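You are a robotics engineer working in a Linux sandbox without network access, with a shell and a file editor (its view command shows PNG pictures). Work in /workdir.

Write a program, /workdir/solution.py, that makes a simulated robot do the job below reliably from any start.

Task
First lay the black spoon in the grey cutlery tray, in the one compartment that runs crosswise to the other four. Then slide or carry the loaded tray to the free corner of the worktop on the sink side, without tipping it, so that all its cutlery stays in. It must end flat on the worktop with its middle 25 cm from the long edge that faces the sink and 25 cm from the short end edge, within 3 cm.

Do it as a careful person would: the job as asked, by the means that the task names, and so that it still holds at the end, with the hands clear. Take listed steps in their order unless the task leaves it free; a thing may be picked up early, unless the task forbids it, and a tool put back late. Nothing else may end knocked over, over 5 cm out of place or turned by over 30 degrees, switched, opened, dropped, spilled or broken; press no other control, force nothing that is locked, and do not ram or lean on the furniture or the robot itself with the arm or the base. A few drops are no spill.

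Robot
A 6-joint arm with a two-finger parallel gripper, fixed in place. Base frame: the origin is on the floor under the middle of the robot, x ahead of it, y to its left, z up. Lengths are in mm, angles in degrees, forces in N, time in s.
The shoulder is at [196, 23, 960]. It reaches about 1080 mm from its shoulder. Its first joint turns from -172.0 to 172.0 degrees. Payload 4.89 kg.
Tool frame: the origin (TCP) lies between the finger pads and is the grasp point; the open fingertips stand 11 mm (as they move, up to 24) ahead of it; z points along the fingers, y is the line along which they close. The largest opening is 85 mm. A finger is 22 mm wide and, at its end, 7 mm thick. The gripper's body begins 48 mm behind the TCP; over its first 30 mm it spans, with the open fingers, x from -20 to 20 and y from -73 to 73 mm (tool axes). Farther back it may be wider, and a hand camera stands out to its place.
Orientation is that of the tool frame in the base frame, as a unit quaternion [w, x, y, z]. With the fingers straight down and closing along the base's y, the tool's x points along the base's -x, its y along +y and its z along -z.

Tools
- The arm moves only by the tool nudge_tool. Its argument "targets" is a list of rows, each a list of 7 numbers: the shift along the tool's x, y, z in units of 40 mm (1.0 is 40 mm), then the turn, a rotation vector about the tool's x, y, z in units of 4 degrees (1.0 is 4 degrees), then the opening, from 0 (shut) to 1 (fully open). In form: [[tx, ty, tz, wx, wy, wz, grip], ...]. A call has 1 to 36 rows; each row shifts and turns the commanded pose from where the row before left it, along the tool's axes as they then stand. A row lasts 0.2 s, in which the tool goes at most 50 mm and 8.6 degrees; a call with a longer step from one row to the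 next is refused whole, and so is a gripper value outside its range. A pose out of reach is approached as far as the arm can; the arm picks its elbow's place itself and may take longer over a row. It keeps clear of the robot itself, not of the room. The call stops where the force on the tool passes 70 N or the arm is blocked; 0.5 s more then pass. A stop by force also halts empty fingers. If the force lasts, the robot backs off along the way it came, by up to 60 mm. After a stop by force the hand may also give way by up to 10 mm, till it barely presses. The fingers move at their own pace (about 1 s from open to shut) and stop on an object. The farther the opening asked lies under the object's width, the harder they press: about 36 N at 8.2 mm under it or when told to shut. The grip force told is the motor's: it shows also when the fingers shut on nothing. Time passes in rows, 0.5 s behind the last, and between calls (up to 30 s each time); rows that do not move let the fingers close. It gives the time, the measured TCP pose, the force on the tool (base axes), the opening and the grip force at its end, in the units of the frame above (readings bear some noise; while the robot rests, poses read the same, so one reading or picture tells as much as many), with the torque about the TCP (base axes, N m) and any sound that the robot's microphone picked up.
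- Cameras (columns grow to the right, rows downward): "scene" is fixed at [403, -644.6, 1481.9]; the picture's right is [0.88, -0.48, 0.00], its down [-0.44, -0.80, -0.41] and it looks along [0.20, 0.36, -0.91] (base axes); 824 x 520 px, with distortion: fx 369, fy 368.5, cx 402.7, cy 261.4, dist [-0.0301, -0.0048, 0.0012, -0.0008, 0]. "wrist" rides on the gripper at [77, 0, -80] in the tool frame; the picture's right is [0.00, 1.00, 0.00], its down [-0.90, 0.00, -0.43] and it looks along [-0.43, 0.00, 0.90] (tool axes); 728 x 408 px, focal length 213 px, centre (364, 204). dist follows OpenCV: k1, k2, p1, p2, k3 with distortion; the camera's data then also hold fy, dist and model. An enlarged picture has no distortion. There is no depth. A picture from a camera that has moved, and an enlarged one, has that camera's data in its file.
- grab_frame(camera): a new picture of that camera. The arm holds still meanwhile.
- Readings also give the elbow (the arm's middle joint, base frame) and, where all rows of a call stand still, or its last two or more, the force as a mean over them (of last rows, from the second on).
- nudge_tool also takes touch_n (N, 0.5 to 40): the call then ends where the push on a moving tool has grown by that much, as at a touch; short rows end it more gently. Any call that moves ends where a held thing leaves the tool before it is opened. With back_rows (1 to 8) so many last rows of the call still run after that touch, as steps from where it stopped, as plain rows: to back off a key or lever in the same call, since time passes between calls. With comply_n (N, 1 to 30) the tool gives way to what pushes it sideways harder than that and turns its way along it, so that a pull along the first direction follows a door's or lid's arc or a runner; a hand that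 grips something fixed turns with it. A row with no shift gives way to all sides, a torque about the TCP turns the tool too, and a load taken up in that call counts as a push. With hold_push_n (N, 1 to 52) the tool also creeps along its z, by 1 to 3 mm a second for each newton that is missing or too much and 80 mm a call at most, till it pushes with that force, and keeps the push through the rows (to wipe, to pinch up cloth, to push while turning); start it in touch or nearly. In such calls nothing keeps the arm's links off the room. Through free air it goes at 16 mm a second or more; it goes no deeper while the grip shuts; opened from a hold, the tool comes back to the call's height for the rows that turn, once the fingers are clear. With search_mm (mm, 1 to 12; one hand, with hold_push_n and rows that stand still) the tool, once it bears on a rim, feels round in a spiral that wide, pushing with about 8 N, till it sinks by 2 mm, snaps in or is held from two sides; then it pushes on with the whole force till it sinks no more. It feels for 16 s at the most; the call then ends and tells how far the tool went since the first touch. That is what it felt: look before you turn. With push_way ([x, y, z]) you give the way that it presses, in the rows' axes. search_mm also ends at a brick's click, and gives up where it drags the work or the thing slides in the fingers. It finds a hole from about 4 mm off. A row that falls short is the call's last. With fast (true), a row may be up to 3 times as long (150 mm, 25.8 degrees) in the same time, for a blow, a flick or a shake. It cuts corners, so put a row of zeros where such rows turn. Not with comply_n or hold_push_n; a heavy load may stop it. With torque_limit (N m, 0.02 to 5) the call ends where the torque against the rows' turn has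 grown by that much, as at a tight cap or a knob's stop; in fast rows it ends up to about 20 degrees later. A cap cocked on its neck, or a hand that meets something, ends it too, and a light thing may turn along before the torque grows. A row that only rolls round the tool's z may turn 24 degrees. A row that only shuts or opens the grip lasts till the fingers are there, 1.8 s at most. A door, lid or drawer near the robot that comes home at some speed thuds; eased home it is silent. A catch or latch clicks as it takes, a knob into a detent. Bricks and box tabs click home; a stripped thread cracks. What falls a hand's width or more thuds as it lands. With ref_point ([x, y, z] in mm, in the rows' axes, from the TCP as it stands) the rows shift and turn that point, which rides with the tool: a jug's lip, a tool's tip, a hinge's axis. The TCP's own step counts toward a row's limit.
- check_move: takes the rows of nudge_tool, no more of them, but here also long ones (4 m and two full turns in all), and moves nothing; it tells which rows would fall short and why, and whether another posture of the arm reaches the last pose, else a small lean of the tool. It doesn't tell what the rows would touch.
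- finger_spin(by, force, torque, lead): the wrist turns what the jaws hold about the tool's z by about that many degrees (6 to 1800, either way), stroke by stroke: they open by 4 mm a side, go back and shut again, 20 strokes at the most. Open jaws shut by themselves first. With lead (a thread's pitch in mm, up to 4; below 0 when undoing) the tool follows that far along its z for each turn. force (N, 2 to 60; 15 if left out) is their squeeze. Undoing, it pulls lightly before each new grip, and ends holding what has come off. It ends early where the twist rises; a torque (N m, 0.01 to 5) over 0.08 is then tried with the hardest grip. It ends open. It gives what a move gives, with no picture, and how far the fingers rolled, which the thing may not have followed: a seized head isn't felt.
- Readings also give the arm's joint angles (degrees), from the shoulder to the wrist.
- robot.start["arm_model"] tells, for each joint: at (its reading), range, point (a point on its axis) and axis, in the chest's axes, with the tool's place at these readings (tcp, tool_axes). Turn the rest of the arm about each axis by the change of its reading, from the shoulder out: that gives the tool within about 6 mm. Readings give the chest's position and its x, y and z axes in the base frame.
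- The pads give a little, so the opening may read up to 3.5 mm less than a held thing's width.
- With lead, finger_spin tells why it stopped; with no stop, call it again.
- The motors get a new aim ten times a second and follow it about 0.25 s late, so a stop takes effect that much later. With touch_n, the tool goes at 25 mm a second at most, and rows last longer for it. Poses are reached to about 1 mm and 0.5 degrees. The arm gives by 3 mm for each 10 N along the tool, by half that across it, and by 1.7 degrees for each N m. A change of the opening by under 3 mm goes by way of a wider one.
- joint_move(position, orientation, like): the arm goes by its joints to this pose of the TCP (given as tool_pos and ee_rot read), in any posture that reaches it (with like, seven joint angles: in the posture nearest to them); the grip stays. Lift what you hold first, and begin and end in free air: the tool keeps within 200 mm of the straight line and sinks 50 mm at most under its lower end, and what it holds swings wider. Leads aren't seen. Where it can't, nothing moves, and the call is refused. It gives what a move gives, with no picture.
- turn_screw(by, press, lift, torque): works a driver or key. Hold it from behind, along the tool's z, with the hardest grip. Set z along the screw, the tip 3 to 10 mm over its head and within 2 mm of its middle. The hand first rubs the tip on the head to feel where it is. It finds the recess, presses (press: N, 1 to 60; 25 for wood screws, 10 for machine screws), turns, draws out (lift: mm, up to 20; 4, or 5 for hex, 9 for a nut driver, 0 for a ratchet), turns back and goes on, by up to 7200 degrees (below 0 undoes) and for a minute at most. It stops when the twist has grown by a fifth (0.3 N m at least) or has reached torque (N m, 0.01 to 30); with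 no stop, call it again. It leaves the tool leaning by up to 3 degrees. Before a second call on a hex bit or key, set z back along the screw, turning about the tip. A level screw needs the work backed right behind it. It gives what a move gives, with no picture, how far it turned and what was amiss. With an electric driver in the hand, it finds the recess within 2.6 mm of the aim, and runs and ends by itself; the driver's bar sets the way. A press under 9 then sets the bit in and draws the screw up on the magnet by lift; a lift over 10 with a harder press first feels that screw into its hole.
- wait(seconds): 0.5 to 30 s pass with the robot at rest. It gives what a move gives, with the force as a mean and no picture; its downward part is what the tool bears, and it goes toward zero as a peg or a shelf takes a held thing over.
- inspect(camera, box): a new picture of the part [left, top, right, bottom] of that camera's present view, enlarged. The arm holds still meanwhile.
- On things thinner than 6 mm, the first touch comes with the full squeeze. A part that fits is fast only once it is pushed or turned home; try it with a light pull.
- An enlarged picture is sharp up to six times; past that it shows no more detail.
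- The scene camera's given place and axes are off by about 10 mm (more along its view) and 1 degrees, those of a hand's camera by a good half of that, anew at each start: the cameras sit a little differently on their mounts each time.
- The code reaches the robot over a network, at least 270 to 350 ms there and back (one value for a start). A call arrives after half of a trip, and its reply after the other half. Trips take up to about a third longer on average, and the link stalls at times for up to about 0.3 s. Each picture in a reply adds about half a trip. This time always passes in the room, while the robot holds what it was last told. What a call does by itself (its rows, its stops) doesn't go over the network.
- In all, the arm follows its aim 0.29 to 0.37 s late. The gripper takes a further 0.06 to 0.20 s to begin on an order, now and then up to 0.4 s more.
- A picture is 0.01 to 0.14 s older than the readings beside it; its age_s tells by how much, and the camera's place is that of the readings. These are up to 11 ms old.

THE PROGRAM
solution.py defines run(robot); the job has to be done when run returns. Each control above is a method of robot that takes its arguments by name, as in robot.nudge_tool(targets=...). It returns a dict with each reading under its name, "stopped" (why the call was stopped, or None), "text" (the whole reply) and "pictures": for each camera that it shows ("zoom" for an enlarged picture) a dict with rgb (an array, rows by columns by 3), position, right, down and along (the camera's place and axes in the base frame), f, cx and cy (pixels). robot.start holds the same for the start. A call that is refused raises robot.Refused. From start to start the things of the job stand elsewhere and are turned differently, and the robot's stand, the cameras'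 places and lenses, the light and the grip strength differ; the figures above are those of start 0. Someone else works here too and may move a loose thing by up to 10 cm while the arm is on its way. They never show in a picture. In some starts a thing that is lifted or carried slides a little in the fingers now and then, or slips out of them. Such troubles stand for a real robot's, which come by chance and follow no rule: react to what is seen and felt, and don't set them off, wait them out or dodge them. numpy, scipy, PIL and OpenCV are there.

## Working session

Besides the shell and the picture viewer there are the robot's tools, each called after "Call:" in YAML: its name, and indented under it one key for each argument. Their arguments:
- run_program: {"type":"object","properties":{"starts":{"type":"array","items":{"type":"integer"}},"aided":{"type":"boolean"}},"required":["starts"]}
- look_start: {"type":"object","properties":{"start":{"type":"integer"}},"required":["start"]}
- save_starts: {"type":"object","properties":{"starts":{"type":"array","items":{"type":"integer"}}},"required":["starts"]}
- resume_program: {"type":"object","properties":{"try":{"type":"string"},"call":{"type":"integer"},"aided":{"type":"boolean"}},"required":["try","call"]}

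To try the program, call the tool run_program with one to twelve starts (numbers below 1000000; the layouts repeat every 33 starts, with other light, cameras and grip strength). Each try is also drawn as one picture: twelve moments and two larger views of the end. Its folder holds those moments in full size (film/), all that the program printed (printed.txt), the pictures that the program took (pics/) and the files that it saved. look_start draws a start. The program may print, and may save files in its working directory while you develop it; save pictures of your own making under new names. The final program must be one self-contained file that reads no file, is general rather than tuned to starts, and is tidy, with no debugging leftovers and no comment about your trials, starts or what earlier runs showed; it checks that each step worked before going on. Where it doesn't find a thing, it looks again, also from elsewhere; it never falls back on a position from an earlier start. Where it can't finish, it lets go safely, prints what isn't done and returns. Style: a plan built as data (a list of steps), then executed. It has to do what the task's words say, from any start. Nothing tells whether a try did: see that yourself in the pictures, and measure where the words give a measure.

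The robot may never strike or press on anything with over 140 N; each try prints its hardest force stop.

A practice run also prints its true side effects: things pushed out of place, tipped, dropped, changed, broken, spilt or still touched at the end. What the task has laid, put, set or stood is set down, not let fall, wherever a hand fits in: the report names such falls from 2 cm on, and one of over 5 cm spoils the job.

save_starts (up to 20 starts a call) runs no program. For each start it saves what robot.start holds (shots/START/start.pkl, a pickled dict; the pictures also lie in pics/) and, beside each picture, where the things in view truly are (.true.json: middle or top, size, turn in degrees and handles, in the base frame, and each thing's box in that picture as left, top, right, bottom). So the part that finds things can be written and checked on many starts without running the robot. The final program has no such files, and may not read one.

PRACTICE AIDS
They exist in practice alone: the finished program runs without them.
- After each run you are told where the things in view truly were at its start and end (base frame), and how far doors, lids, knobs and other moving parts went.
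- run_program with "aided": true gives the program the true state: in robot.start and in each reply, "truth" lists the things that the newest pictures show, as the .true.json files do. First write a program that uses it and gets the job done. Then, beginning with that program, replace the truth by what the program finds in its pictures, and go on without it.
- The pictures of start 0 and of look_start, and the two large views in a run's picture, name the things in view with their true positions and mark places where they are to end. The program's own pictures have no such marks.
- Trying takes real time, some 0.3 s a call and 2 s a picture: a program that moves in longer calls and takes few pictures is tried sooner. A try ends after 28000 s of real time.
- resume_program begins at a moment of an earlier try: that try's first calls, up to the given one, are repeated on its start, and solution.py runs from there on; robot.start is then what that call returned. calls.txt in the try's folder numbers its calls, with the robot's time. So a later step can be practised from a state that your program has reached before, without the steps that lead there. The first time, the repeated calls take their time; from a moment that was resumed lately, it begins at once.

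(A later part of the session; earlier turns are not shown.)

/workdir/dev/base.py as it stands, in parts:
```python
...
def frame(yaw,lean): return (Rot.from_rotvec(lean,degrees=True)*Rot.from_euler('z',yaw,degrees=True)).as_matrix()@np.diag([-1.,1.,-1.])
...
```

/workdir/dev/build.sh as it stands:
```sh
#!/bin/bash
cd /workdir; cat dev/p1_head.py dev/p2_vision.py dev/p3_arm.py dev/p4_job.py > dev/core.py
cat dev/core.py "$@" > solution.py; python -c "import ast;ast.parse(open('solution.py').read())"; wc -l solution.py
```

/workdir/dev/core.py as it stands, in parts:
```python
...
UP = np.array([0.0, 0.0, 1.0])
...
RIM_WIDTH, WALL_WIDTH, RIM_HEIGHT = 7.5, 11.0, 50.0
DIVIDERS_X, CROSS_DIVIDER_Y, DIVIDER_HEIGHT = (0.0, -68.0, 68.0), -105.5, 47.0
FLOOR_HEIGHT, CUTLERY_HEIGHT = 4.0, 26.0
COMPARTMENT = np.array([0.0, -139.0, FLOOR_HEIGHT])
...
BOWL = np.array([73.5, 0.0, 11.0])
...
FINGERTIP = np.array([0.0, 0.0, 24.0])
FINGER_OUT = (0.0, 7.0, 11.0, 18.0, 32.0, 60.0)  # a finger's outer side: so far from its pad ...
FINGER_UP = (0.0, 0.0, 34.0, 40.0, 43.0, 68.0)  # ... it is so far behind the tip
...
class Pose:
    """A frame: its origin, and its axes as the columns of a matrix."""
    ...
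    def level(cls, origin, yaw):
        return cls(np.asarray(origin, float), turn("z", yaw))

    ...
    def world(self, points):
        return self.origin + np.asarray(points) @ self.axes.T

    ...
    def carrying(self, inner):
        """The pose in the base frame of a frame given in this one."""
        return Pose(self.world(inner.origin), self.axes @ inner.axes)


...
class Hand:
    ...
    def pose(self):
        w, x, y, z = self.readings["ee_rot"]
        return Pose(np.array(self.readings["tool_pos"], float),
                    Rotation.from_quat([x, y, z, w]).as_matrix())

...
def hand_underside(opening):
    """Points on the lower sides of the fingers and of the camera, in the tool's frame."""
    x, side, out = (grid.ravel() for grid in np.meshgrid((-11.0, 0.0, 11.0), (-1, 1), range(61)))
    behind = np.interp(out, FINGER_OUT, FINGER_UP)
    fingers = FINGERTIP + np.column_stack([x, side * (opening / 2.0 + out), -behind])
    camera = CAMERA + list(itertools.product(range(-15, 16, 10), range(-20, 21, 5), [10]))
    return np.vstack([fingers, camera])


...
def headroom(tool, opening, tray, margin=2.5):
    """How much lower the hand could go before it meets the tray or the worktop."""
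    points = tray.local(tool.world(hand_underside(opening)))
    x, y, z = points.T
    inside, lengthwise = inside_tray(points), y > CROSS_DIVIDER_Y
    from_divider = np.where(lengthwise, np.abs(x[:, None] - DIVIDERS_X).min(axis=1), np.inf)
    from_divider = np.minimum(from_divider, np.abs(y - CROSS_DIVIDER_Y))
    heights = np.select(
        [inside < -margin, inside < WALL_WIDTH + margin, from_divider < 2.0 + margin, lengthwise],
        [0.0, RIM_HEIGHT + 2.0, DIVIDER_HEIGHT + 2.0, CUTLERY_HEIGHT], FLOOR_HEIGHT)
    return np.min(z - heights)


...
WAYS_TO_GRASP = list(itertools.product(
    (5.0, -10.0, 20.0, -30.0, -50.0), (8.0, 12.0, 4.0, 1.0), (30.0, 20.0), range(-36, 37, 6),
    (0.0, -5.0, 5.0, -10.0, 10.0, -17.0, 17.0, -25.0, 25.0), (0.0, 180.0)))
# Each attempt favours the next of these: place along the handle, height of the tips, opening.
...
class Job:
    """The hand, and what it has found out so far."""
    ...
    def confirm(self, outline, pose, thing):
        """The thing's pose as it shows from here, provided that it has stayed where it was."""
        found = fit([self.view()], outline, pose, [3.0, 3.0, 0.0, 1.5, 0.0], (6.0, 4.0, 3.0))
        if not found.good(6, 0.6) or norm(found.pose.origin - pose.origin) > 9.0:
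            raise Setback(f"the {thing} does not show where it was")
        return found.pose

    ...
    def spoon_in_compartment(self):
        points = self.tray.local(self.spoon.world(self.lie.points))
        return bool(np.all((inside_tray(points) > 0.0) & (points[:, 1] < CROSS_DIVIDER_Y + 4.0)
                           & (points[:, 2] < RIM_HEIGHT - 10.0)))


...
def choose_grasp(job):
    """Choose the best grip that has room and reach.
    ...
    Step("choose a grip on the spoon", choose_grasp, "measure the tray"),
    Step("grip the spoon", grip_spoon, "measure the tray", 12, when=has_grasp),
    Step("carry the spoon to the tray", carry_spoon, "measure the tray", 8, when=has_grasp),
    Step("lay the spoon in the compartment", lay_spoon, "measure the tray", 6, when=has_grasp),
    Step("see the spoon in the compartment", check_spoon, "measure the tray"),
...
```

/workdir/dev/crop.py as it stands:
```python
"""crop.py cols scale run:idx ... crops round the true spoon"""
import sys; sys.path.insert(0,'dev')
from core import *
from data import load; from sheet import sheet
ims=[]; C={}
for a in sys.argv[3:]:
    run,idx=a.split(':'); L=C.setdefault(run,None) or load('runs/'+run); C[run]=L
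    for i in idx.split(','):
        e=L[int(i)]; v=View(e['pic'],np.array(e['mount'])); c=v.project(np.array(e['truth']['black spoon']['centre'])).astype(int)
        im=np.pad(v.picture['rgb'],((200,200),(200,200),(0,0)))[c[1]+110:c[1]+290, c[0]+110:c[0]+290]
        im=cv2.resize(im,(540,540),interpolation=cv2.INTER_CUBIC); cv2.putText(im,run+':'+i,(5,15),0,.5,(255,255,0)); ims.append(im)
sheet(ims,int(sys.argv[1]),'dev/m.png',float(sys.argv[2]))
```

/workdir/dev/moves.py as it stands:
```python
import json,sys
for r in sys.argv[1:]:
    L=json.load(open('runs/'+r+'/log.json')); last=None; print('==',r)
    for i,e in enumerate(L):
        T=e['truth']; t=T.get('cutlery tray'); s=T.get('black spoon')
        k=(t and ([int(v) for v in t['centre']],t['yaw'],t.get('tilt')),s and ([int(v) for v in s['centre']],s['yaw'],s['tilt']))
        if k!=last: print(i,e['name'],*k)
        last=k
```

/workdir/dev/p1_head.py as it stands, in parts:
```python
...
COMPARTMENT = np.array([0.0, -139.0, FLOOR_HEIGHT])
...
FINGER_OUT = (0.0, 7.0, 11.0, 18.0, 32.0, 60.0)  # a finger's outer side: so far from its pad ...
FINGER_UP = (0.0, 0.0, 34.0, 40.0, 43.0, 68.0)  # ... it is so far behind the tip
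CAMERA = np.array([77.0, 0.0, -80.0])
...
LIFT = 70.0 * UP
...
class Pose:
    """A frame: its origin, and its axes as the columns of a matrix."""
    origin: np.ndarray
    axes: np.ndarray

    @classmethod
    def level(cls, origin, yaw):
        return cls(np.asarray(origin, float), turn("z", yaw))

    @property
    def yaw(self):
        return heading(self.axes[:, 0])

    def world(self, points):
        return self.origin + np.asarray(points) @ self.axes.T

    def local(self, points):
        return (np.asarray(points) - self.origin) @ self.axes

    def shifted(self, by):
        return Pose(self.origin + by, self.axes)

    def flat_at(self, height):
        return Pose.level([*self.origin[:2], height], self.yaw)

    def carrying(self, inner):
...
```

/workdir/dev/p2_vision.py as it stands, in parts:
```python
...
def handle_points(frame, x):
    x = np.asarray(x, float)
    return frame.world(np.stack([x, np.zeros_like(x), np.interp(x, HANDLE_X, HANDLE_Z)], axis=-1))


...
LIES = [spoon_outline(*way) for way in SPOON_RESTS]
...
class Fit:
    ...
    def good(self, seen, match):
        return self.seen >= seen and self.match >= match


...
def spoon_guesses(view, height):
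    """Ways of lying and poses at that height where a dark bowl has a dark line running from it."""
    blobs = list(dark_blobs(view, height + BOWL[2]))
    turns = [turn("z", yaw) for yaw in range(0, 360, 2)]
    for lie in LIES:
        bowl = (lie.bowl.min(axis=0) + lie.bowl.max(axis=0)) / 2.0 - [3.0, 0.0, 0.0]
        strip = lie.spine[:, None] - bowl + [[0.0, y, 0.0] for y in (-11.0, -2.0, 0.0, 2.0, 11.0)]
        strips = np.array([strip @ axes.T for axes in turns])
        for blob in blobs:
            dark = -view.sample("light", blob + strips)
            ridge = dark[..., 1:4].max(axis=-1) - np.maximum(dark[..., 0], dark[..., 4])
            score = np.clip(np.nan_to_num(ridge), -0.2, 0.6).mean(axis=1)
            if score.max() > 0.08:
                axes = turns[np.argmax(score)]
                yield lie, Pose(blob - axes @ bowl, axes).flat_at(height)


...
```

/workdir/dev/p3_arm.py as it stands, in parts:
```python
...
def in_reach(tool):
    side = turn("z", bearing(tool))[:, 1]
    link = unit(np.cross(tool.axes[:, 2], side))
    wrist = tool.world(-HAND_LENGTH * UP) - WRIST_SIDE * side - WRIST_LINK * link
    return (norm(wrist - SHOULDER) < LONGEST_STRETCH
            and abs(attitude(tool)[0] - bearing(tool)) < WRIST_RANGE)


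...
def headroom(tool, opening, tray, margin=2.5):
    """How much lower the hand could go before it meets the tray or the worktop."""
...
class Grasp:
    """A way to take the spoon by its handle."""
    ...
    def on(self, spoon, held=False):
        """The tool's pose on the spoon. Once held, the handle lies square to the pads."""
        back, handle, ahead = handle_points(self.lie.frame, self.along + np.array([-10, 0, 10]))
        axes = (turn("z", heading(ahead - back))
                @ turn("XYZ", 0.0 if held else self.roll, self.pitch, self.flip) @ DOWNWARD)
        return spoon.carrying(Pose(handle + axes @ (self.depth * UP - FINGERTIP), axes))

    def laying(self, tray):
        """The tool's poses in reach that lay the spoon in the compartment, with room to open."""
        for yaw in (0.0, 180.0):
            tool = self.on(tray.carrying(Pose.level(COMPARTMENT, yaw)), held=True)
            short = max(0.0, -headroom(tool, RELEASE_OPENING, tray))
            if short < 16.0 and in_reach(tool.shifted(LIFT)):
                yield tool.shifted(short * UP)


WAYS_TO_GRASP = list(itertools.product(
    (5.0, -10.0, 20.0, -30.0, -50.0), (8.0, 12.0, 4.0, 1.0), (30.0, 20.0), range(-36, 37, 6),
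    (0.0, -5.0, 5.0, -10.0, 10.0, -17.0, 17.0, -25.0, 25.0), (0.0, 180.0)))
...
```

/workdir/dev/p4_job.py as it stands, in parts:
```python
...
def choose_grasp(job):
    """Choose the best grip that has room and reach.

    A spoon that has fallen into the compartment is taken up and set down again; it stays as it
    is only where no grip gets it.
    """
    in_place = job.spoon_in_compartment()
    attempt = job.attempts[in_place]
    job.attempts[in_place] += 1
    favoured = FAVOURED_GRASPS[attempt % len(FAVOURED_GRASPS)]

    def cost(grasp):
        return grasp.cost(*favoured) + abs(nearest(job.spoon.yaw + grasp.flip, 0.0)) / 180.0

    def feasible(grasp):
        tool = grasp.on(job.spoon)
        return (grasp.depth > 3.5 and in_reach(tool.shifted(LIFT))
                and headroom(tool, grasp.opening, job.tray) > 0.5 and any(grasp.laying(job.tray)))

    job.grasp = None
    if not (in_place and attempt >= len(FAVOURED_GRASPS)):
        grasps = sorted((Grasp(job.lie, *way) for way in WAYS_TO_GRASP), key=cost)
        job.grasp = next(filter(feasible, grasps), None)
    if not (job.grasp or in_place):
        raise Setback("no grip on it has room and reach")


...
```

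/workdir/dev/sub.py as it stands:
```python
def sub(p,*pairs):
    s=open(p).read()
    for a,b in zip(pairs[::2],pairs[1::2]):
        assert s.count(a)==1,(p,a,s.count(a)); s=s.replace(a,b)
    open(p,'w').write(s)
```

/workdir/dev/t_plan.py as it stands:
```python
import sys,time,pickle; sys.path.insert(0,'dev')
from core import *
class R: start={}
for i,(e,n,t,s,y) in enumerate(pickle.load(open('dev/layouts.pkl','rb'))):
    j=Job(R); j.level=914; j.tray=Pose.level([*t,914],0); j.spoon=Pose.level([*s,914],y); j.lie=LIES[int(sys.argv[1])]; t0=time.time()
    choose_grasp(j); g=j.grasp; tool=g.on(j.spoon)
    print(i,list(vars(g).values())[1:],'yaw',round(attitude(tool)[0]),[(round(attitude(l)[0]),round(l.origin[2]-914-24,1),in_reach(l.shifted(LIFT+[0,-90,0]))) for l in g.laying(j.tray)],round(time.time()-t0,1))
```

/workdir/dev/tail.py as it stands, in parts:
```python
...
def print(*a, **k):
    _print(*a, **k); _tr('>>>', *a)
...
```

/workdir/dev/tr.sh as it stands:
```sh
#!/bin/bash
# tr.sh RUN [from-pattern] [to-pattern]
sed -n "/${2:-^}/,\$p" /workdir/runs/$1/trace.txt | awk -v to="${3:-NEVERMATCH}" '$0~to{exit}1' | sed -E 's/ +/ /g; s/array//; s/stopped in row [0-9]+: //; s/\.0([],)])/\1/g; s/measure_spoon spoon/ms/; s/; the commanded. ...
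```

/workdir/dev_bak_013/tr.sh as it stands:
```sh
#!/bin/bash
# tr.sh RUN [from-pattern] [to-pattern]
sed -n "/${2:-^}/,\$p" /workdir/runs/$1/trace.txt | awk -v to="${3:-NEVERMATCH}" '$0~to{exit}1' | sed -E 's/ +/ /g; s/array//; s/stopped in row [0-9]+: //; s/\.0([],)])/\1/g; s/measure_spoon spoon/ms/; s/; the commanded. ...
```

```bash
cd /workdir; python - <<'E'
import sys; sys.path.insert(0,'dev')
from sub import sub
sub('dev/p2_vision.py','''        bowl = (lie.bowl.min(axis=0) + lie.bowl.max(axis=0)) / 2.0 - [3.0, 0.0, 0.0]
''','''        bowl = lie.frame.world(BOWL - 3.0 * UP)
''')
sub('dev/p1_head.py','FLOOR_HEIGHT, CUTLERY_HEIGHT = 4.0, 26.0','FLOOR_HEIGHT = 4.0')
sub('dev/p3_arm.py','''    """Points on the lower sides of the fingers and of the camera, in the tool's frame."""
    x, side, out = (grid.ravel() for grid in np.meshgrid((-11.0, 0.0, 11.0), (-1, 1), range(61)))
    behind = np.interp(out, FINGER_OUT, FINGER_UP)
    fingers = FINGERTIP + np.column_stack([x, side * (opening / 2.0 + out), -behind])
''','''    """Points under the camera and under the fingers as they shut, in the tool's frame."""
    span = np.arange(-60.0 - opening / 2.0, 60.5 + opening / 2.0)
    x, y = (grid.ravel() for grid in np.meshgrid((-11.0, 0.0, 11.0), span))
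    behind = np.interp(np.abs(y) - opening / 2.0, FINGER_OUT, FINGER_UP)
    fingers = FINGERTIP + np.column_stack([x, y, -behind])
''','''        [inside < -margin, inside < WALL_WIDTH + margin, from_divider < 2.0 + margin, lengthwise],
        [0.0, RIM_HEIGHT + 2.0, DIVIDER_HEIGHT + 2.0, CUTLERY_HEIGHT], FLOOR_HEIGHT)
''','''        [inside < -margin, inside < WALL_WIDTH + margin, from_divider < 2.0 + margin],
        [0.0, RIM_HEIGHT + 4.0, DIVIDER_HEIGHT + 4.0], FLOOR_HEIGHT)
''','''(8.0, 12.0, 4.0, 1.0), (30.0, 20.0), range(-36, 37, 6),
    (0.0,''','''(8.0, 12.0, 4.0, 1.0), (30.0, 20.0, 14.0), range(-36, 37, 6),
    (0.0,''')
sub('dev/p4_job.py','''        if not found.good(6, 0.6) or norm(found.pose.origin - pose.origin) > 9.0:
''','''        if found.seen < 8:
            return pose
        if found.match < 0.6 or norm(found.pose.origin - pose.origin) > 9.0:
''','grip_spoon, "measure the tray", 12,','grip_spoon, "measure the tray", 20,','carry_spoon, "measure the tray", 8,','carry_spoon, "measure the tray", 20,','lay_spoon, "measure the tray", 6,','lay_spoon, "measure the tray", 12,')
E
dev/build.sh dev/tail.py dev/drop.py; python dev/t_plan.py 0 | sed 's/np.float64//g; s/np\.//g' | cut -c1-110 | sed -n '1p;5p;11p;16p;18p;20p;23p;28p'
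cat > dev/t_inplace.py <<'E'
import sys,time; sys.path.insert(0,'dev')
from core import *
class R: start={}
for k in range(4):
  for y,yaw in ((-139,0),(-128,0),(-128,-7),(-149,0),(-149,7),(-139,10),(-133,10)):
    j=Job(R); j.level=914; j.tray=Pose.level([600,-280,914],0); j.spoon=j.tray.carrying(Pose.level([0,y,4],yaw)); j.lie=LIES[k]; t0=time.time()
    if not j.spoon_in_compartment(): continue
    choose_grasp(j); g=j.grasp
    print(k,y,yaw,g and list(vars(g).values())[1:],round(time.time()-t0,1))
E
python dev/t_inplace.py
```

```text
1068 solution.py
0 [5.0, 8.0, 30.0, 0, 0.0, 0.0] yaw 11 [(0, (13.6), True_), (-180, (13.6), True_)] 0.3
4 [5.0, 8.0, 30.0, -18, -5.0, 0.0] yaw -5 [(0, (17.8), True_), (-180, (17.8), True_)] 0.4
10 [5.0, 8.0, 30.0, 0, 5.0, 180.0] yaw 20 [(-180, (13.6), False_), (0, (13.6), False_)] 0.3
15 [5.0, 8.0, 30.0, 0, 0.0, 0.0] yaw -16 [(0, (13.6), False_), (-180, (13.6), False_)] 0.3
17 [5.0, 8.0, 30.0, 24, 10.0, 180.0] yaw 9 [(0, (19.5), True_)] 1.4
19 [5.0, 8.0, 30.0, -30, 0.0, 0.0] yaw -21 [(0, (21.3), True_)] 1.5
22 [20.0, 8.0, 30.0, 24, 0.0, 180.0] yaw -85 [(-180, (19.5), False_), (0, (19.5), True_)] 0.7
27 [5.0, 8.0, 30.0, 6, 0.0, 180.0] yaw -6 [(-180, (14.8), False_), (0, (14.8), True_)] 0.4
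0 -139 0 [5.0, 12.0, 20.0, 0, 0.0, 0.0] 0.4
0 -128 0 [5.0, 12.0, 14.0, 0, 5.0, 0.0] 0.9
0 -128 -7 [5.0, 12.0, 14.0, 0, 5.0, 0.0] 0.9
0 -149 0 None 20.7
0 -149 7 [20.0, 12.0, 14.0, 0, -5.0, 0.0] 2.3
0 -139 10 [5.0, 12.0, 20.0, 0, 0.0, 0.0] 0.4
1 -139 0 [-50.0, 12.0, 20.0, 0, 0.0, 0.0] 5.7
1 -128 0 [-50.0, 12.0, 14.0, 0, 5.0, 0.0] 6.9
1 -128 -7 None 11.5
1 -149 0 None 10.4
1 -149 7 None 10.9
1 -139 10 [-50.0, 12.0, 14.0, 6, -5.0, 0.0] 6.9
2 -139 0 None 19.0
2 -128 0 None 18.2
2 -128 -7 None 16.6
2 -149 0 None 16.0
2 -149 7 None 15.9
2 -139 10 None 19.7
2 -133 10 None 19.6
3 -139 0 None 19.1
3 -128 0 None 19.1
3 -128 -7 None 19.2
3 -149 0 None 16.4
3 -149 7 None 17.7
3 -139 10 None 16.4
3 -133 10 None 18.2
```

```bash
cd /workdir; python - <<'E'
import sys; sys.path.insert(0,'dev')
from sub import sub
sub('dev/p1_head.py','FINGER_UP = (0.0, 0.0, 34.0, 40.0, 43.0, 68.0)','FINGER_UP = (0.0, 0.0, 36.0, 42.0, 45.0, 70.0)')
sub('dev/p3_arm.py','''        for yaw in (0.0, 180.0):
            tool = self.on(tray.carrying(Pose.level(COMPARTMENT, yaw)), held=True)
''','''        aside = self.handle * [0.0, 1.0, 0.0]
        for yaw in (0.0, 180.0):
            place = tray.carrying(Pose.level(COMPARTMENT, yaw))
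            tool = self.on(Pose(place.world(-aside), place.axes), held=True)
''','''    @property
    def depth(self):
        """How far the fingertips reach down past the handle."""
        return handle_points(self.lie.frame, self.along)[2] - self.tip_height
''','''    @property
    def handle(self):
        return handle_points(self.lie.frame, self.along)

    @property
    def depth(self):
        """How far the fingertips reach down past the handle."""
        return self.handle[2] - self.tip_height
''','''        back, handle, ahead = handle_points(self.lie.frame, self.along + np.array([-10, 0, 10]))
''','''        back, ahead = handle_points(self.lie.frame, [self.along - 10.0, self.along + 10.0])
''','Pose(handle + axes @ (self.depth','Pose(self.handle + axes @ (self.depth')
sub('dev/p4_job.py','''        return (grasp.depth > 3.5 and in_reach(tool.shifted(LIFT))
                and headroom(tool, grasp.opening, job.tray) > 0.5 and any(grasp.laying(job.tray)))
''','''        return (headroom(tool, grasp.opening, job.tray) > 0.5 and in_reach(tool.shifted(LIFT))
                and any(grasp.laying(job.tray)))
''','''        grasps = sorted((Grasp(job.lie, *way) for way in WAYS_TO_GRASP), key=cost)
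        job.grasp = next(filter(feasible, grasps), None)
''','''        grasps = (Grasp(job.lie, *way) for way in WAYS_TO_GRASP)
        grasps = sorted((grasp for grasp in grasps if grasp.depth > 3.5), key=cost)
        job.grasp = next(filter(feasible, grasps), None)
''')
E
dev/build.sh dev/tail.py dev/drop.py; python dev/t_plan.py 0 | sed 's/np.float64//g; s/np\.//g' | cut -c1-110 | sed -n '1p;5p;11p;16p;18p;20p;23p;28p'; sed -i 's/for k in range(4)/for k in (0,2)/' dev/t_inplace.py; python dev/t_inplace.py
```

```text
1075 solution.py
0 [5.0, 8.0, 30.0, 0, 0.0, 0.0] yaw 11 [(0, (12.0), True_), (-180, (12.0), True_)] 0.3
4 [5.0, 8.0, 30.0, -18, -5.0, 0.0] yaw -5 [(0, (15.9), True_), (-180, (15.9), True_)] 0.6
10 [5.0, 8.0, 30.0, 0, 5.0, 180.0] yaw 20 [(-180, (12.0), False_), (0, (12.0), False_)] 0.4
15 [5.0, 8.0, 30.0, 0, 0.0, 0.0] yaw -16 [(0, (12.0), False_), (-180, (12.0), False_)] 0.4
17 [5.0, 8.0, 30.0, 24, 10.0, 180.0] yaw 9 [(0, (17.6), True_)] 2.4
19 [5.0, 8.0, 30.0, -30, 0.0, 0.0] yaw -21 [(0, (19.5), True_)] 1.8
22 [20.0, 8.0, 30.0, 24, 0.0, 180.0] yaw -85 [(-180, (17.6), False_), (0, (17.6), True_)] 1.3
27 [5.0, 8.0, 30.0, 6, 0.0, 180.0] yaw -6 [(-180, (12.8), False_), (0, (12.8), True_)] 0.8
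0 -139 0 [5.0, 8.0, 14.0, 0, 0.0, 0.0] 0.8
0 -128 0 [5.0, 12.0, 14.0, 0, 0.0, 0.0] 0.8
0 -128 -7 [5.0, 12.0, 14.0, 0, 0.0, 0.0] 0.6
0 -149 0 [5.0, 12.0, 14.0, 0, -5.0, 0.0] 0.8
0 -149 7 [5.0, 12.0, 14.0, 0, -5.0, 0.0] 0.7
0 -139 10 [5.0, 12.0, 30.0, 6, 0.0, 0.0] 0.5
2 -139 0 None 8.6
2 -128 0 [5.0, 12.0, 20.0, 0, -5.0, 0.0] 0.7
2 -128 -7 [5.0, 12.0, 20.0, -6, -5.0, 0.0] 1.0
2 -149 0 None 9.8
2 -149 7 None 8.0
2 -139 10 None 7.4
2 -133 10 [5.0, 12.0, 14.0, 6, -5.0, 0.0] 0.7
```

Call:
run_program:
  starts: [2,8,18,20,23,3]
  aided: true

```text
start 2: the program ran to its end; ended at 306 s after 113 calls; force stops 0; side effects: none; picture: runs/015_start2/film.png
truly, at the start (base frame, mm): black spoon middle [636.0, -588.0, 925.0], turned 62.0 degrees; tray top [518.0, -393.0, 918.0], turned 180.0 degrees; cutlery tray middle [518.0, -255.0, 939.0], turned 180.0 degrees; peninsula worktop top [715.0, -370.0, 914.0], turned 180.0 degrees; dessert spoon middle [552.0, -222.0, 927.0], turned 90.0 degrees; fork middle [500.0, -222.0, 929.0], turned 90.0 degrees; fork middle [468.0, -222.0, 929.0], turned 90.0 degrees
truly, at the end (base frame, mm): black spoon middle [547.0, 7.0, 929.0], turned 1.0 degrees; tray top [548.0, 9.0, 918.0], turned 179.0 degrees; cutlery tray middle [550.0, 147.0, 939.0], turned 179.0 degrees; peninsula worktop top [715.0, -370.0, 914.0], turned 180.0 degrees; fork middle [532.0, 181.0, 929.0], turned 90.0 degrees; dessert spoon middle [584.0, 180.0, 927.0], turned 90.0 degrees; fork middle [500.0, 181.0, 929.0], turned 90.0 degrees; plastic board middle [940.0, -80.0, 919.0], turned -88.0 degrees
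truly, parts that move: curry jar flip lid turns from 0 (shut) to 170 (open) degrees: 152 at the start, 152 to 152 on the way, 152 at the end
Could not grip the spoon: the spoon does not show where it was
Could not drop: practice drop
The tray's middle is 250 mm from the long edge and 249 mm from the end edge.
Done: the spoon lies in the crosswise compartment and the tray stands at the corner.

start 8: the program ran to its end; ended at 377 s after 148 calls; force stops 0; side effects: none; picture: runs/015_start8/film.png
truly, at the start (base frame, mm): black spoon middle [540.0, -731.0, 925.0], turned 53.0 degrees; tray top [557.0, -402.0, 918.0], turned 180.0 degrees; cutlery tray middle [557.0, -264.0, 939.0], turned 180.0 degrees; peninsula worktop top [765.0, -420.0, 914.0], turned 180.0 degrees; fork middle [507.0, -231.0, 929.0], turned 90.0 degrees; fork middle [539.0, -231.0, 929.0], turned 90.0 degrees; dessert spoon middle [591.0, -231.0, 927.0], turned 90.0 degrees
truly, at the end (base frame, mm): black spoon middle [597.0, -40.0, 929.0], turned -1.0 degrees; tray top [596.0, -39.0, 918.0], turned 179.0 degrees; cutlery tray middle [598.0, 99.0, 939.0], turned 179.0 degrees; peninsula worktop top [765.0, -420.0, 914.0], turned 180.0 degrees; dessert spoon middle [632.0, 132.0, 927.0], turned 89.0 degrees; fork middle [580.0, 132.0, 929.0], turned 89.0 degrees; fork middle [548.0, 133.0, 929.0], turned 89.0 degrees; kitchen scale tare button middle [904.0, 161.0, 933.0], slid to -0.0 (shut 0.0, open 2.0); plastic board middle [990.0, -130.0, 919.0], turned -88.0 degrees
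truly, parts that move: kitchen scale tare button slides from 0 (shut) to 2 (open) mm: -0 at the start, -0 to -0 on the way, -0 at the end
Could not carry the spoon to the tray: stopped in row 8: the held thing left the tool; the commanded pose is now the measured one
Could not carry the spoon to the tray: stopped in row 11: the held thing left the tool; the commanded pose is now the measured one
Could not carry the spoon to the tray: stopped in row 5: the held thing left the tool; the commanded pose is now the measured one
Could not drop: practice drop
The tray's middle is 250 mm from the long edge and 249 mm from the end edge.
Done: the spoon lies in the crosswise compartment and the tray stands at the corner.

start 18: the program ran to its end; ended at 279 s after 104 calls; force stops 0; side effects: none; picture: runs/015_start18/film.png
truly, at the start (base frame, mm): black spoon middle [437.0, -604.0, 925.0], turned 42.0 degrees; tray top [588.0, -364.0, 918.0], turned 180.0 degrees; cutlery tray middle [588.0, -226.0, 939.0], turned 180.0 degrees; peninsula worktop top [715.0, -420.0, 914.0], turned 180.0 degrees; fork middle [538.0, -193.0, 929.0], turned 90.0 degrees; fork middle [570.0, -193.0, 929.0], turned 90.0 degrees; dessert spoon middle [622.0, -193.0, 927.0], turned 90.0 degrees; kitchen scale tare button middle [778.0, 115.0, 933.0], slid to -0.0 (shut 0.0, open 2.0)
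truly, at the end (base frame, mm): black spoon middle [547.0, -45.0, 929.0], turned 0.0 degrees; tray top [548.0, -41.0, 918.0], turned -180.0 degrees; cutlery tray middle [547.0, 97.0, 939.0], turned -180.0 degrees; peninsula worktop top [715.0, -420.0, 914.0], turned 180.0 degrees; fork middle [529.0, 129.0, 929.0], turned 90.0 degrees; dessert spoon middle [581.0, 130.0, 927.0], turned 90.0 degrees; fork middle [497.0, 129.0, 929.0], turned 90.0 degrees; kitchen scale tare button middle [778.0, 115.0, 933.0], slid to -0.0 (shut 0.0, open 2.0); kitchen scale middle [864.0, 170.0, 923.0], turned -90.0 degrees; plastic board middle [940.0, -130.0, 919.0], turned -88.0 degrees
truly, parts that move: kitchen scale tare button slides from 0 (shut) to 2 (open) mm: -0 at the start, -0 to -0 on the way, -0 at the end; curry jar flip lid turns from 0 (shut) to 170 (open) degrees: 152 at the start, 152 to 152 on the way, 152 at the end; curry jar inner flap turns from 0 (shut) to 110 (open) degrees: -0 at the start, -0 to -0 on the way, -0 at the end
Could not drop: practice drop
The tray's middle is 248 mm from the long edge and 252 mm from the end edge.
Done: the spoon lies in the crosswise compartment and the tray stands at the corner.

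start 20: the program ran to its end; ended at 282 s after 110 calls; force stops 0; side effects: none; picture: runs/015_start20/film.png
truly, at the start (base frame, mm): black spoon middle [500.0, -514.0, 925.0], turned -17.0 degrees; tray top [621.0, -320.0, 918.0], turned 180.0 degrees; cutlery tray middle [621.0, -182.0, 939.0], turned 180.0 degrees; peninsula worktop top [715.0, -370.0, 914.0], turned 180.0 degrees; fork middle [571.0, -149.0, 929.0], turned 90.0 degrees; fork middle [603.0, -149.0, 929.0], turned 90.0 degrees; dessert spoon middle [655.0, -149.0, 927.0], turned 90.0 degrees; kitchen scale tare button middle [769.0, 165.0, 933.0], slid to -0.0 (shut 0.0, open 2.0); kitchen scale middle [855.0, 220.0, 923.0], turned -90.0 degrees
truly, at the end (base frame, mm): black spoon middle [547.0, 10.0, 929.0], turned 0.0 degrees; tray top [546.0, 10.0, 918.0], turned -180.0 degrees; cutlery tray middle [545.0, 148.0, 939.0], turned -180.0 degrees; peninsula worktop top [715.0, -370.0, 914.0], turned 180.0 degrees; dessert spoon middle [577.0, 181.0, 927.0], turned 90.0 degrees; fork middle [527.0, 181.0, 929.0], turned 90.0 degrees; fork middle [495.0, 181.0, 929.0], turned 90.0 degrees; kitchen scale tare button middle [769.0, 165.0, 933.0], slid to -0.0 (shut 0.0, open 2.0); kitchen scale middle [855.0, 220.0, 923.0], turned -90.0 degrees; plastic board middle [940.0, -80.0, 919.0], turned -88.0 degrees
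truly, parts that move: kitchen scale tare button slides from 0 (shut) to 2 (open) mm: -0 at the start, -0 to -0 on the way, -0 at the end; curry jar flip lid turns from 0 (shut) to 170 (open) degrees: 152 at the start, 152 to 152 on the way, 152 at the end; curry jar inner flap turns from 0 (shut) to 110 (open) degrees: -0 at the start, -0 to -0 on the way, -0 at the end
Could not drop: practice drop
The tray's middle is 245 mm from the long edge and 252 mm from the end edge.
Done: the spoon lies in the crosswise compartment and the tray stands at the corner.

start 23: the program ran to its end; ended at 245 s after 96 calls; force stops 0; side effects: none; picture: runs/015_start23/film.png
truly, at the start (base frame, mm): black spoon middle [578.0, -600.0, 925.0], turned 119.0 degrees; tray top [613.0, -412.0, 918.0], turned 180.0 degrees; cutlery tray middle [613.0, -274.0, 939.0], turned 180.0 degrees; peninsula worktop top [765.0, -420.0, 914.0], turned 180.0 degrees; fork middle [563.0, -241.0, 929.0], turned 90.0 degrees; fork middle [595.0, -241.0, 929.0], turned 90.0 degrees; dessert spoon middle [647.0, -241.0, 927.0], turned 90.0 degrees
truly, at the end (base frame, mm): black spoon middle [596.0, -38.0, 929.0], turned 180.0 degrees; tray top [597.0, -36.0, 918.0], turned 180.0 degrees; cutlery tray middle [598.0, 102.0, 939.0], turned 180.0 degrees; peninsula worktop top [765.0, -420.0, 914.0], turned 180.0 degrees; dessert spoon middle [632.0, 135.0, 927.0], turned 90.0 degrees; fork middle [580.0, 135.0, 929.0], turned 90.0 degrees; fork middle [548.0, 135.0, 929.0], turned 90.0 degrees; kitchen scale tare button middle [816.0, 115.0, 933.0], slid to -0.0 (shut 0.0, open 2.0); kitchen scale middle [902.0, 170.0, 923.0], turned -90.0 degrees; plastic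 board middle [990.0, -130.0, 919.0], turned -88.0 degrees
truly, parts that move: kitchen scale tare button slides from 0 (shut) to 2 (open) mm: -0 at the start, -0 to -0 on the way, -0 at the end
Could not drop: practice drop
The tray's middle is 249 mm from the long edge and 247 mm from the end edge.
Done: the spoon lies in the crosswise compartment and the tray stands at the corner.

start 3: the program ran to its end; ended at 187 s after 66 calls; force stops 0; side effects: none; picture: runs/015_start3/film.png
truly, at the start (base frame, mm): black spoon middle [507.0, -703.0, 925.0], turned 48.0 degrees; tray top [579.0, -515.0, 918.0], turned 180.0 degrees; cutlery tray middle [579.0, -377.0, 939.0], turned 180.0 degrees; peninsula worktop top [815.0, -470.0, 914.0], turned 180.0 degrees
truly, at the end (base frame, mm): black spoon middle [581.0, -495.0, 947.0], turned -7.0 degrees; tray top [579.0, -515.0, 918.0], turned -180.0 degrees; cutlery tray middle [579.0, -377.0, 939.0], turned -180.0 degrees; dessert spoon middle [613.0, -344.0, 927.0], turned 90.0 degrees; fork middle [561.0, -344.0, 929.0], turned 90.0 degrees; fork middle [529.0, -344.0, 929.0], turned 90.0 degrees
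truly, parts that move: kitchen scale tare button slides from 0 (shut) to 2 (open) mm: -0 at the start, -0 to -0 on the way, -0 at the end
Could not drop: practice drop
Could not choose a grip on the spoon: no grip on it has room and reach
Could not choose a grip on the spoon: no grip on it has room and reach
Could not choose a grip on the spoon: no grip on it has room and reach
Not done: choose a grip on the spoon; grip the spoon; carry the spoon to the tray; drop; lay the spoon in the compartment; see the spoon in the compartment; look at the tray again; grip the tray; slide the tray to the corner; see the tray in its place; see the spoon still in the compartment
```

```bash
cd /workdir; dev/tr.sh 015_start3 'practice drop'; python dev/moves.py 015_start3 015_start2 015_start8 015_start18 015_start20 015_start23; for s in 2 8 18 20 23; do echo == $s; dev/tr.sh 015_start$s 'practice drop' 'look at the tray again' | grep -E " ms |Grasp|width|>>>|move"; done; python dev/crop.py 3 0.8 015_start3:16,17,18
```

```text
>>> Could not drop: practice drop
measure the tray t 112.6
 #15 locate tray [ 0.3 0.4 -0.2 -2.5] 74 0.88
find the spoon t 115.4
 #16 sight ('spoon0', ([ 12. , 6.3, -22.6, -8.7, 15. ]), 0.97)
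 #18 ms ('spoon0', ([-0.4, -1.1, -2.9, -2.9, 15. ]), 0.95, 0.78, 20)
choose a grip on the spoon t 125.5
>>> Could not choose a grip on the spoon: no grip on it has room and reach
measure the tray t 125.5
 #19 locate tray [ 0. 0.1 -0.5 -2.5] 74 0.88
find the spoon t 147.9
 #20 sight ('spoon0', ([ -3.9, -0.8, -22.6, -2.2, 15. ]), 0.9)
 #22 ms ('spoon0', ([-0.7, -1.5, -0.2, -2.8, 15. ]), 0.93, 0.8, 22.6)
choose a grip on the spoon t 157.3
>>> Could not choose a grip on the spoon: no grip on it has room and reach
measure the tray t 157.3
 #23 locate tray [ 0. 0.2 -0.7 -2.5] 74 0.92
find the spoon t 177.8
 #24 sight ('spoon0', ([ -4.2, -1.2, -22.6, -2.1, 15. ]), 0.9)
 #26 ms ('spoon0', ([-0.4, -1.5, -0.8, -2.8, 15. ]), 0.93, 0.75, 22.1)
choose a grip on the spoon t 186.8
>>> Could not choose a grip on the spoon: no grip on it has room and reach
>>> Not done: choose a grip on the spoon; grip the spoon; carry the spoon to the tray; drop; lay the spoon in the compartment
== 015_start3
0 find_corner ([579, -377, 939], 180.0, 0) ([507, -703, 925], 48.0, 0)
14 carry_spoon ([579, -377, 939], 180.0, 0) ([575, -509, 1008], 1.0, 95)
15 find_tray ([579, -377, 939], -180.0, 0) ([581, -495, 947], -7.0, 15)
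== 015_start2
0 find_corner ([518, -255, 939], 180.0, 0) ([636, -588, 925], 62.0, 0)
14 grip_spoon ([518, -255, 939], 180.0, 0) ([557, -632, 925], 66.0, 0)
21 carry_spoon ([518, -255, 939], 180.0, 0) ([519, -395, 1005], 0.0, 1)
22 find_tray ([518, -255, 939], 180.0, 0) ([516, -433, 975], 0.0, 0)
28 carry_spoon ([518, -255, 939], 180.0, 0) ([519, -395, 1000], 1.0, 5)
29 check_spoon ([518, -255, 939], 180.0, 0) ([516, -396, 929], 2.0, 0)
36 check_tray ([550, 147, 939], 179.0, 0) ([547, 7, 929], 1.0, 0)
== 015_start8
0 find_corner ([557, -264, 939], 180.0, 0) ([540, -731, 925], 53.0, 0)
14 find_tray ([557, -264, 939], 180.0, 0) ([517, -722, 925], 45.0, 0)
20 find_tray ([557, -264, 939], 180.0, 0) ([533, -504, 925], -2.0, 0)
26 find_tray ([557, -264, 939], 180.0, 0) ([546, -412, 929], -3.0, 17)
32 find_tray ([557, -264, 939], 180.0, 0) ([546, -399, 929], 0.0, 0)
38 check_spoon ([557, -264, 939], 180.0, 0) ([558, -403, 929], 0.0, 0)
45 check_tray ([598, 99, 939], 179.0, 0) ([597, -40, 929], -1.0, 0)
== 015_start18
0 find_corner ([588, -226, 939], 180.0, 0) ([437, -604, 925], 42.0, 0)
14 carry_spoon ([588, -226, 939], 180.0, 0) ([588, -365, 1000], 0.0, 1)
15 find_tray ([588, -226, 939], 180.0, 0) ([582, -420, 968], 76.0, 29)
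24 carry_spoon ([588, -226, 939], 180.0, 0) ([590, -365, 1004], -1.0, 3)
25 check_spoon ([588, -226, 939], 180.0, 0) ([588, -368, 929], -1.0, 0)
32 check_tray ([547, 97, 939], -180.0, 0) ([547, -45, 929], 0.0, 0)
== 015_start20
0 find_corner ([621, -182, 939], 180.0, 0) ([500, -514, 925], -17.0, 0)
14 carry_spoon ([621, -182, 939], 180.0, 0) ([624, -321, 998], 0.0, 2)
15 find_tray ([621, -182, 939], 180.0, 0) ([596, -390, 925], 8.0, 0)
19 draw_spoon_clear ([621, -182, 939], 180.0, 0) ([598, -433, 925], 0.0, 0)
24 carry_spoon ([621, -182, 939], 180.0, 0) ([625, -322, 1003], 0.0, 1)
25 check_spoon ([621, -182, 939], 180.0, 0) ([622, -320, 929], 0.0, 0)
32 check_tray ([545, 148, 939], -180.0, 0) ([547, 10, 929], 0.0, 0)
== 015_start23
0 find_corner ([613, -274, 939], 180.0, 0) ([578, -600, 925], 119.0, 0)
13 carry_spoon ([613, -274, 939], 180.0, 0) ([611, -414, 999], 180.0, 1)
14 find_tray ([613, -274, 939], -180.0, 0) ([633, -390, 954], 149.0, 11)
20 carry_spoon ([613, -274, 939], 180.0, 0) ([611, -414, 1005], -179.0, 1)
21 check_spoon ([613, -274, 939], 180.0, 0) ([612, -414, 929], -180.0, 0)
28 check_tray ([598, 102, 939], 180.0, 0) ([596, -38, 929], 180.0, 0)
== 2
>>> Could not drop: practice drop
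 #25 ms ('spoon0', ([-1.5, -2. , -2.6, 0.5, 0. ]), 0.97, 0.56, 48.1)
 Grasp [-10, 8, 20, 0, 0, 0]
 move [ 504.7 -435. 994. ] err [ 0.3 0.1 -0.2] F [0.5, -0.2, -0.4] w 20.5 t 198.6 
 width 6.4
 move [ 505.7 -396. 949.8] err [-0.6 -0.2 -0.4] F [0.6, -1, -0.8] w 6.4 t 213.6 
 #32 ms ('spoon0', ([-2.2, -1.8, -0.7, 0. , 0. ]), 0.95, 0.71, 4)
== 8
>>> Could not drop: practice drop
 #35 ms ('spoon0', ([-1.2, -0.1, -0.6, -0.3, 0. ]), 0.95, 0.6, 4)
 Grasp [5, 8, 20, 0, 0, 0]
 move [ 549.8 -399.7 949.9] err [-0.5 1.7 -0. ] F [0.4, -0.4, 0.3] w 19.9 t 280.1 
 width 6.3
 move [ 560.8 -402.9 949.9] err [ 0.3 -0.3 0.6] F [-0.4, 0.3, -0.8] w 6.3 t 286.6 
 #41 ms ('spoon0', ([-1.5, -0.2, -0.6, -0.9, 0. ]), 0.95, 0.69, 4)
== 18
>>> Could not drop: practice drop
 #18 ms None
 #21 ms ('spoon0', ([-2.3, -1.9, 0.6, 0. , 29. ]), 0.95, 0.54, 45.4)
 Grasp [-10, 1, 30, 0, 0, 0]
 move [ 580.2 -424.4 986.1] err [-1.3 -1. 0.9] F [-0.4, -0.2, -1] w 30.0 t 170.0 
 width 6.4
 move [ 575. -366.7 949.5] err [0.2 0.2 1.7] F [-0.4, -0.5, 0] w 6.4 t 188.5 
 #28 ms ('spoon0', ([-2.9, -0.2, -0.6, 0.4, 0. ]), 0.95, 0.46, 4)
== 20
>>> Could not drop: practice drop
 #18 ms ('spoon0', ([-2.2, 0.4, -0.5, 0.5, 0. ]), 0.95, 0.52, 0)
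 move [ 666.5 -385. 937.2] err [0.4 0.6 6.2] F [0, 0.6, 1.7] w 0.1 t 140.5 the force on the tool
 move [ 667.1 -444.4 942.9] err [0.9 1.7 0.3] F [0.5, 0.1, 0.2] w 0.1 t 145.1 
 #21 ms ('spoon0', ([-3.2, -0.1, -0.5, -0.1, 0. ]), 0.97, 0.52, 0)
 Grasp [5, 1, 30, 0, 0, 0]
 move [ 599.8 -433.2 939. ] err [-2.3 0.3 0.3] F [0.1, 0.1, 0.8] w 29.8 t 179.2 
 width 6.3
 move [ 622.3 -321.6 949.6] err [ 1. 2.2 -0.1] F [0.3, -0.8, 0.3] w 6.3 t 193.8 
 #28 ms ('spoon0', ([-2.6, -0.1, -0.5, 0.3, 0. ]), 0.97, 0.49, 4)
== 23
>>> Could not drop: practice drop
 #17 ms ('spoon0', ([ 0.4, -1. , -0.6, -0.3, 11. ]), 0.85, 1.03, 28.9)
 Grasp [-30, 1, 20, 0, 0, 180]
 move [ 661.4 -406.7 965.4] err [-0.6 -1.3 0.8] F [0.8, -0.7, -0.2] w 20.1 t 140.4 
 width 5.8
 move [ 642.8 -414.1 949.6] err [0.3 0.8 0.3] F [0.1, -0.4, -0.3] w 5.8 t 155.8 
 #24 ms ('spoon0', ([ 0.9, -0.5, -0.5, 0.3, 0. ]), 1, 0.36, 4)
```

View /workdir/dev/m.png

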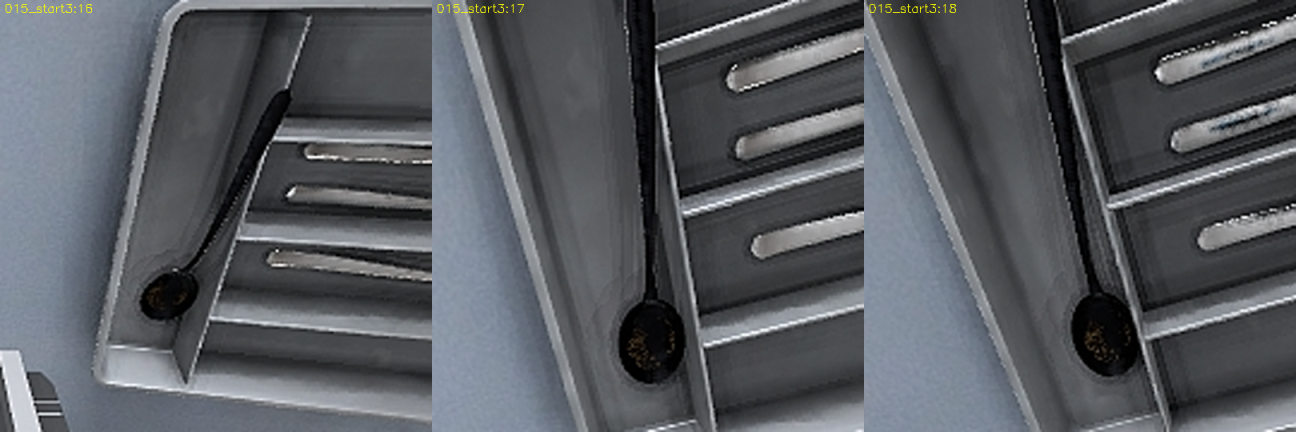

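```bash
cd /workdir; dev/tr.sh 015_start3 '^' 'practice drop'; grep -h -A0 "calibrate tray" runs/01[0-5]*/trace.txt | sed -E 's/ +/ /g'
```

```text
find the worktop's free corner t 0.0
 #0 locate corner [ 3.8 5. -14. 0.3] 19 1.0
feel the worktop's height t 3.5
 move [534.5 185.8 864. ] err [ 0.3 -0.2 73.9] F [0.6, -0.2, 1.2] w 0.0 t 15.1 the force on the tool
 level 913.9004799932801
find the tray t 17.7
 #1 locate tray [ 5.5 -7. -4.6 0.5] 48 0.9
 #2 locate tray [ 4.5 -5.7 -4.8 0.4] 74 0.92
calibrate the hand camera t 30.8
 #6 calibrate tray [ 0.6 0.5 -0.1 -2.5] 244 0.86 shift 7.3 [ 8.9 -0.4 -5.1 0.2 -1.3 2.6]
measure the corner t 51.8
 #7 locate corner [ 6.1 6.3 -0.1 -2.7] 21 1.0
measure the tray t 56.8
 #8 locate tray [ 0.3 0.2 -0.6 -2.5] 74 0.92
find the spoon t 61.5
 #9 sight ('spoon0', ([-1. , -0.3, -0.6, -2.7, 0. ]), 0.97)
 #11 ms ('spoon0', ([-0.8, -0.5, -0.6, -2.2, 0. ]), 0.95, 0.71, 0)
choose a grip on the spoon t 73.8
 Grasp [5, 8, 30, 0, 0, 0]
grip the spoon t 73.8
 #12 confirm spoon0 [ 1.8 -3. -0.6 -2.6 0. ] 20 1.0 shift 3.6 
 move [ 512.3 -702.4 945.9] err [ 0. -0.7 0.4] F [0.5, 0, -0.2] w 29.8 t 98.0 
 #13 confirm spoon0 [ 2.2 -3.4 -0.6 -2.6 0. ] 14 1.0 shift 0.6 
 width 6.2
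carry the spoon to the tray t 100.7
 #14 confirm tray [ 6.2 -4.7 -0.1 -2.8] 18 0.91 shift 7.7 
 #5 calibrate tray [-2. -0. 0. 0.1] 162 0.68 shift 3.1 [ 1. 0. -2.7 -0.2 0.3 -0.3]
--
 #10 calibrate tray [-2.1 0.1 0. 0.1] 161 0.76 shift 2.8 [ 1. -0.6 -2.8 -0.3 0.3 -0.3]
--
 #5 calibrate tray [-0.6 -0.4 -0.1 0. ] 159 0.91 shift 3.7 [-1.4 -1.2 3. 0.3 -0.4 0.4]
--
 #5 calibrate tray [-0.8 -0.4 0. -0.4] 157 0.9 shift 7.2 [ 9.2 -7.4 5.5 -0.8 -0.3 0. ]
--
 #6 calibrate tray [-2.3 -0.5 -0.1 0.4] 158 0.83 shift 7.1 [ 3.1 -3. 4.6 0.3 0.5 -0. ]
--
 #6 calibrate tray [-1.3 -0.8 0.1 -0.1] 160 0.93 shift 3.0 [-1.8 -3.6 -4. -0.4 0.4 -0.1]
--
 #5 calibrate tray [-0.2 0.5 -0.1 0.1] 160 0.94 shift 10.8 [ 7. 5. 0.5 -0.3 0.2 -0.1]
--
 #7 calibrate tray [-0.5 -0.3 0. -0.3] 161 0.94 shift 6.7 [ 1.8 7.2 0.8 0.1 -0.2 -0. ]
--
 #6 calibrate tray [-1.9 -0.2 0. 0.2] 256 0.86 shift 4.6 [-4.6 2.2 -7.8 -0.6 0.2 -0.1]
--
 #6 calibrate tray [-1.4 -1.7 0. -0. ] 241 0.96 shift 11.9 [-3.3 5. 7.1 -0.5 0.2 0.1]
--
 #6 calibrate tray [-1. -0.2 -0.2 -0.1] 237 0.85 shift 11.4 [-1.8 5.3 13. -0.2 0.2 0.1]
--
 #5 calibrate tray [-0.8 -0.2 -0.3 -0. ] 242 0.93 shift 12.0 [10. 4.5 2.1 -0.5 0.1 -0.6]
--
 #6 calibrate tray [ 0.1 0.8 0. -0.4] 239 0.85 shift 3.6 [ 1.6 -3.8 2.7 -0.2 0.2 0.2]
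--
 #6 calibrate tray [-1. 0.7 0. 0.7] 237 0.92 shift 6.0 [ 4. -0.5 6.8 -0.3 0. -0.3]
--
 #6 calibrate tray [-1.8 -0.3 0. 0.2] 257 0.89 shift 4.7 [-4.7 2.2 -8.1 -0.6 0.2 -0.1]
--
 #6 calibrate tray [-1.2 0.2 0. -0.5] 243 0.88 shift 10.6 [ 1.4 -1.1 15.1 -0.3 -1.2 0.1]
--
 #6 calibrate tray [-1. 0.6 -0.1 -0.8] 243 0.98 shift 12.4 [ 0.4 -3.8 -4.4 0.9 0.2 0.5]
--
 #6 calibrate tray [-0.6 0.4 0. -0.5] 241 0.85 shift 1.8 [-1.3 3. 0.4 0.3 0.2 0.3]
--
 #6 calibrate tray [-1.3 -1.6 0. -0. ] 240 0.96 shift 12.0 [-3.4 5.9 7.4 -0.4 0.2 0.1]
--
 #6 calibrate tray [0.1 0.6 0. 0.1] 240 0.85 shift 3.5 [ 1.3 -4.2 2.3 -0.2 0.4 -0.3]
--
 #6 calibrate tray [-1.8 -0.1 -0.1 -0. ] 240 0.85 shift 5.3 [ 1.4 0.4 1.5 -0.2 0.4 -0.1]
--
 #6 calibrate tray [-1.3 -1.5 -0.2 0.1] 240 0.94 shift 11.8 [-3.6 5.5 7.9 -0.5 0.3 -0. ]
--
 #6 calibrate tray [-1.6 0.5 0. 0.2] 233 0.83 shift 2.4 [-0.6 -6.4 8.8 -0.4 0.4 -0.2]
--
 #5 calibrate tray [-0.5 -0.7 0. 0. ] 240 0.85 shift 11.0 [-7.5 -6.2 3.6 0.3 -0.3 -0. ]
--
 #6 calibrate tray [ 0.6 0.5 -0.1 -2.5] 244 0.86 shift 7.3 [ 8.9 -0.4 -5.1 0.2 -1.3 2.6]
--
 #6 calibrate tray [ 0.2 0.6 -0.1 -0.4] 239 0.85 shift 3.5 [ 0.9 -4. 2.8 -0.2 0.2 0.3]
```

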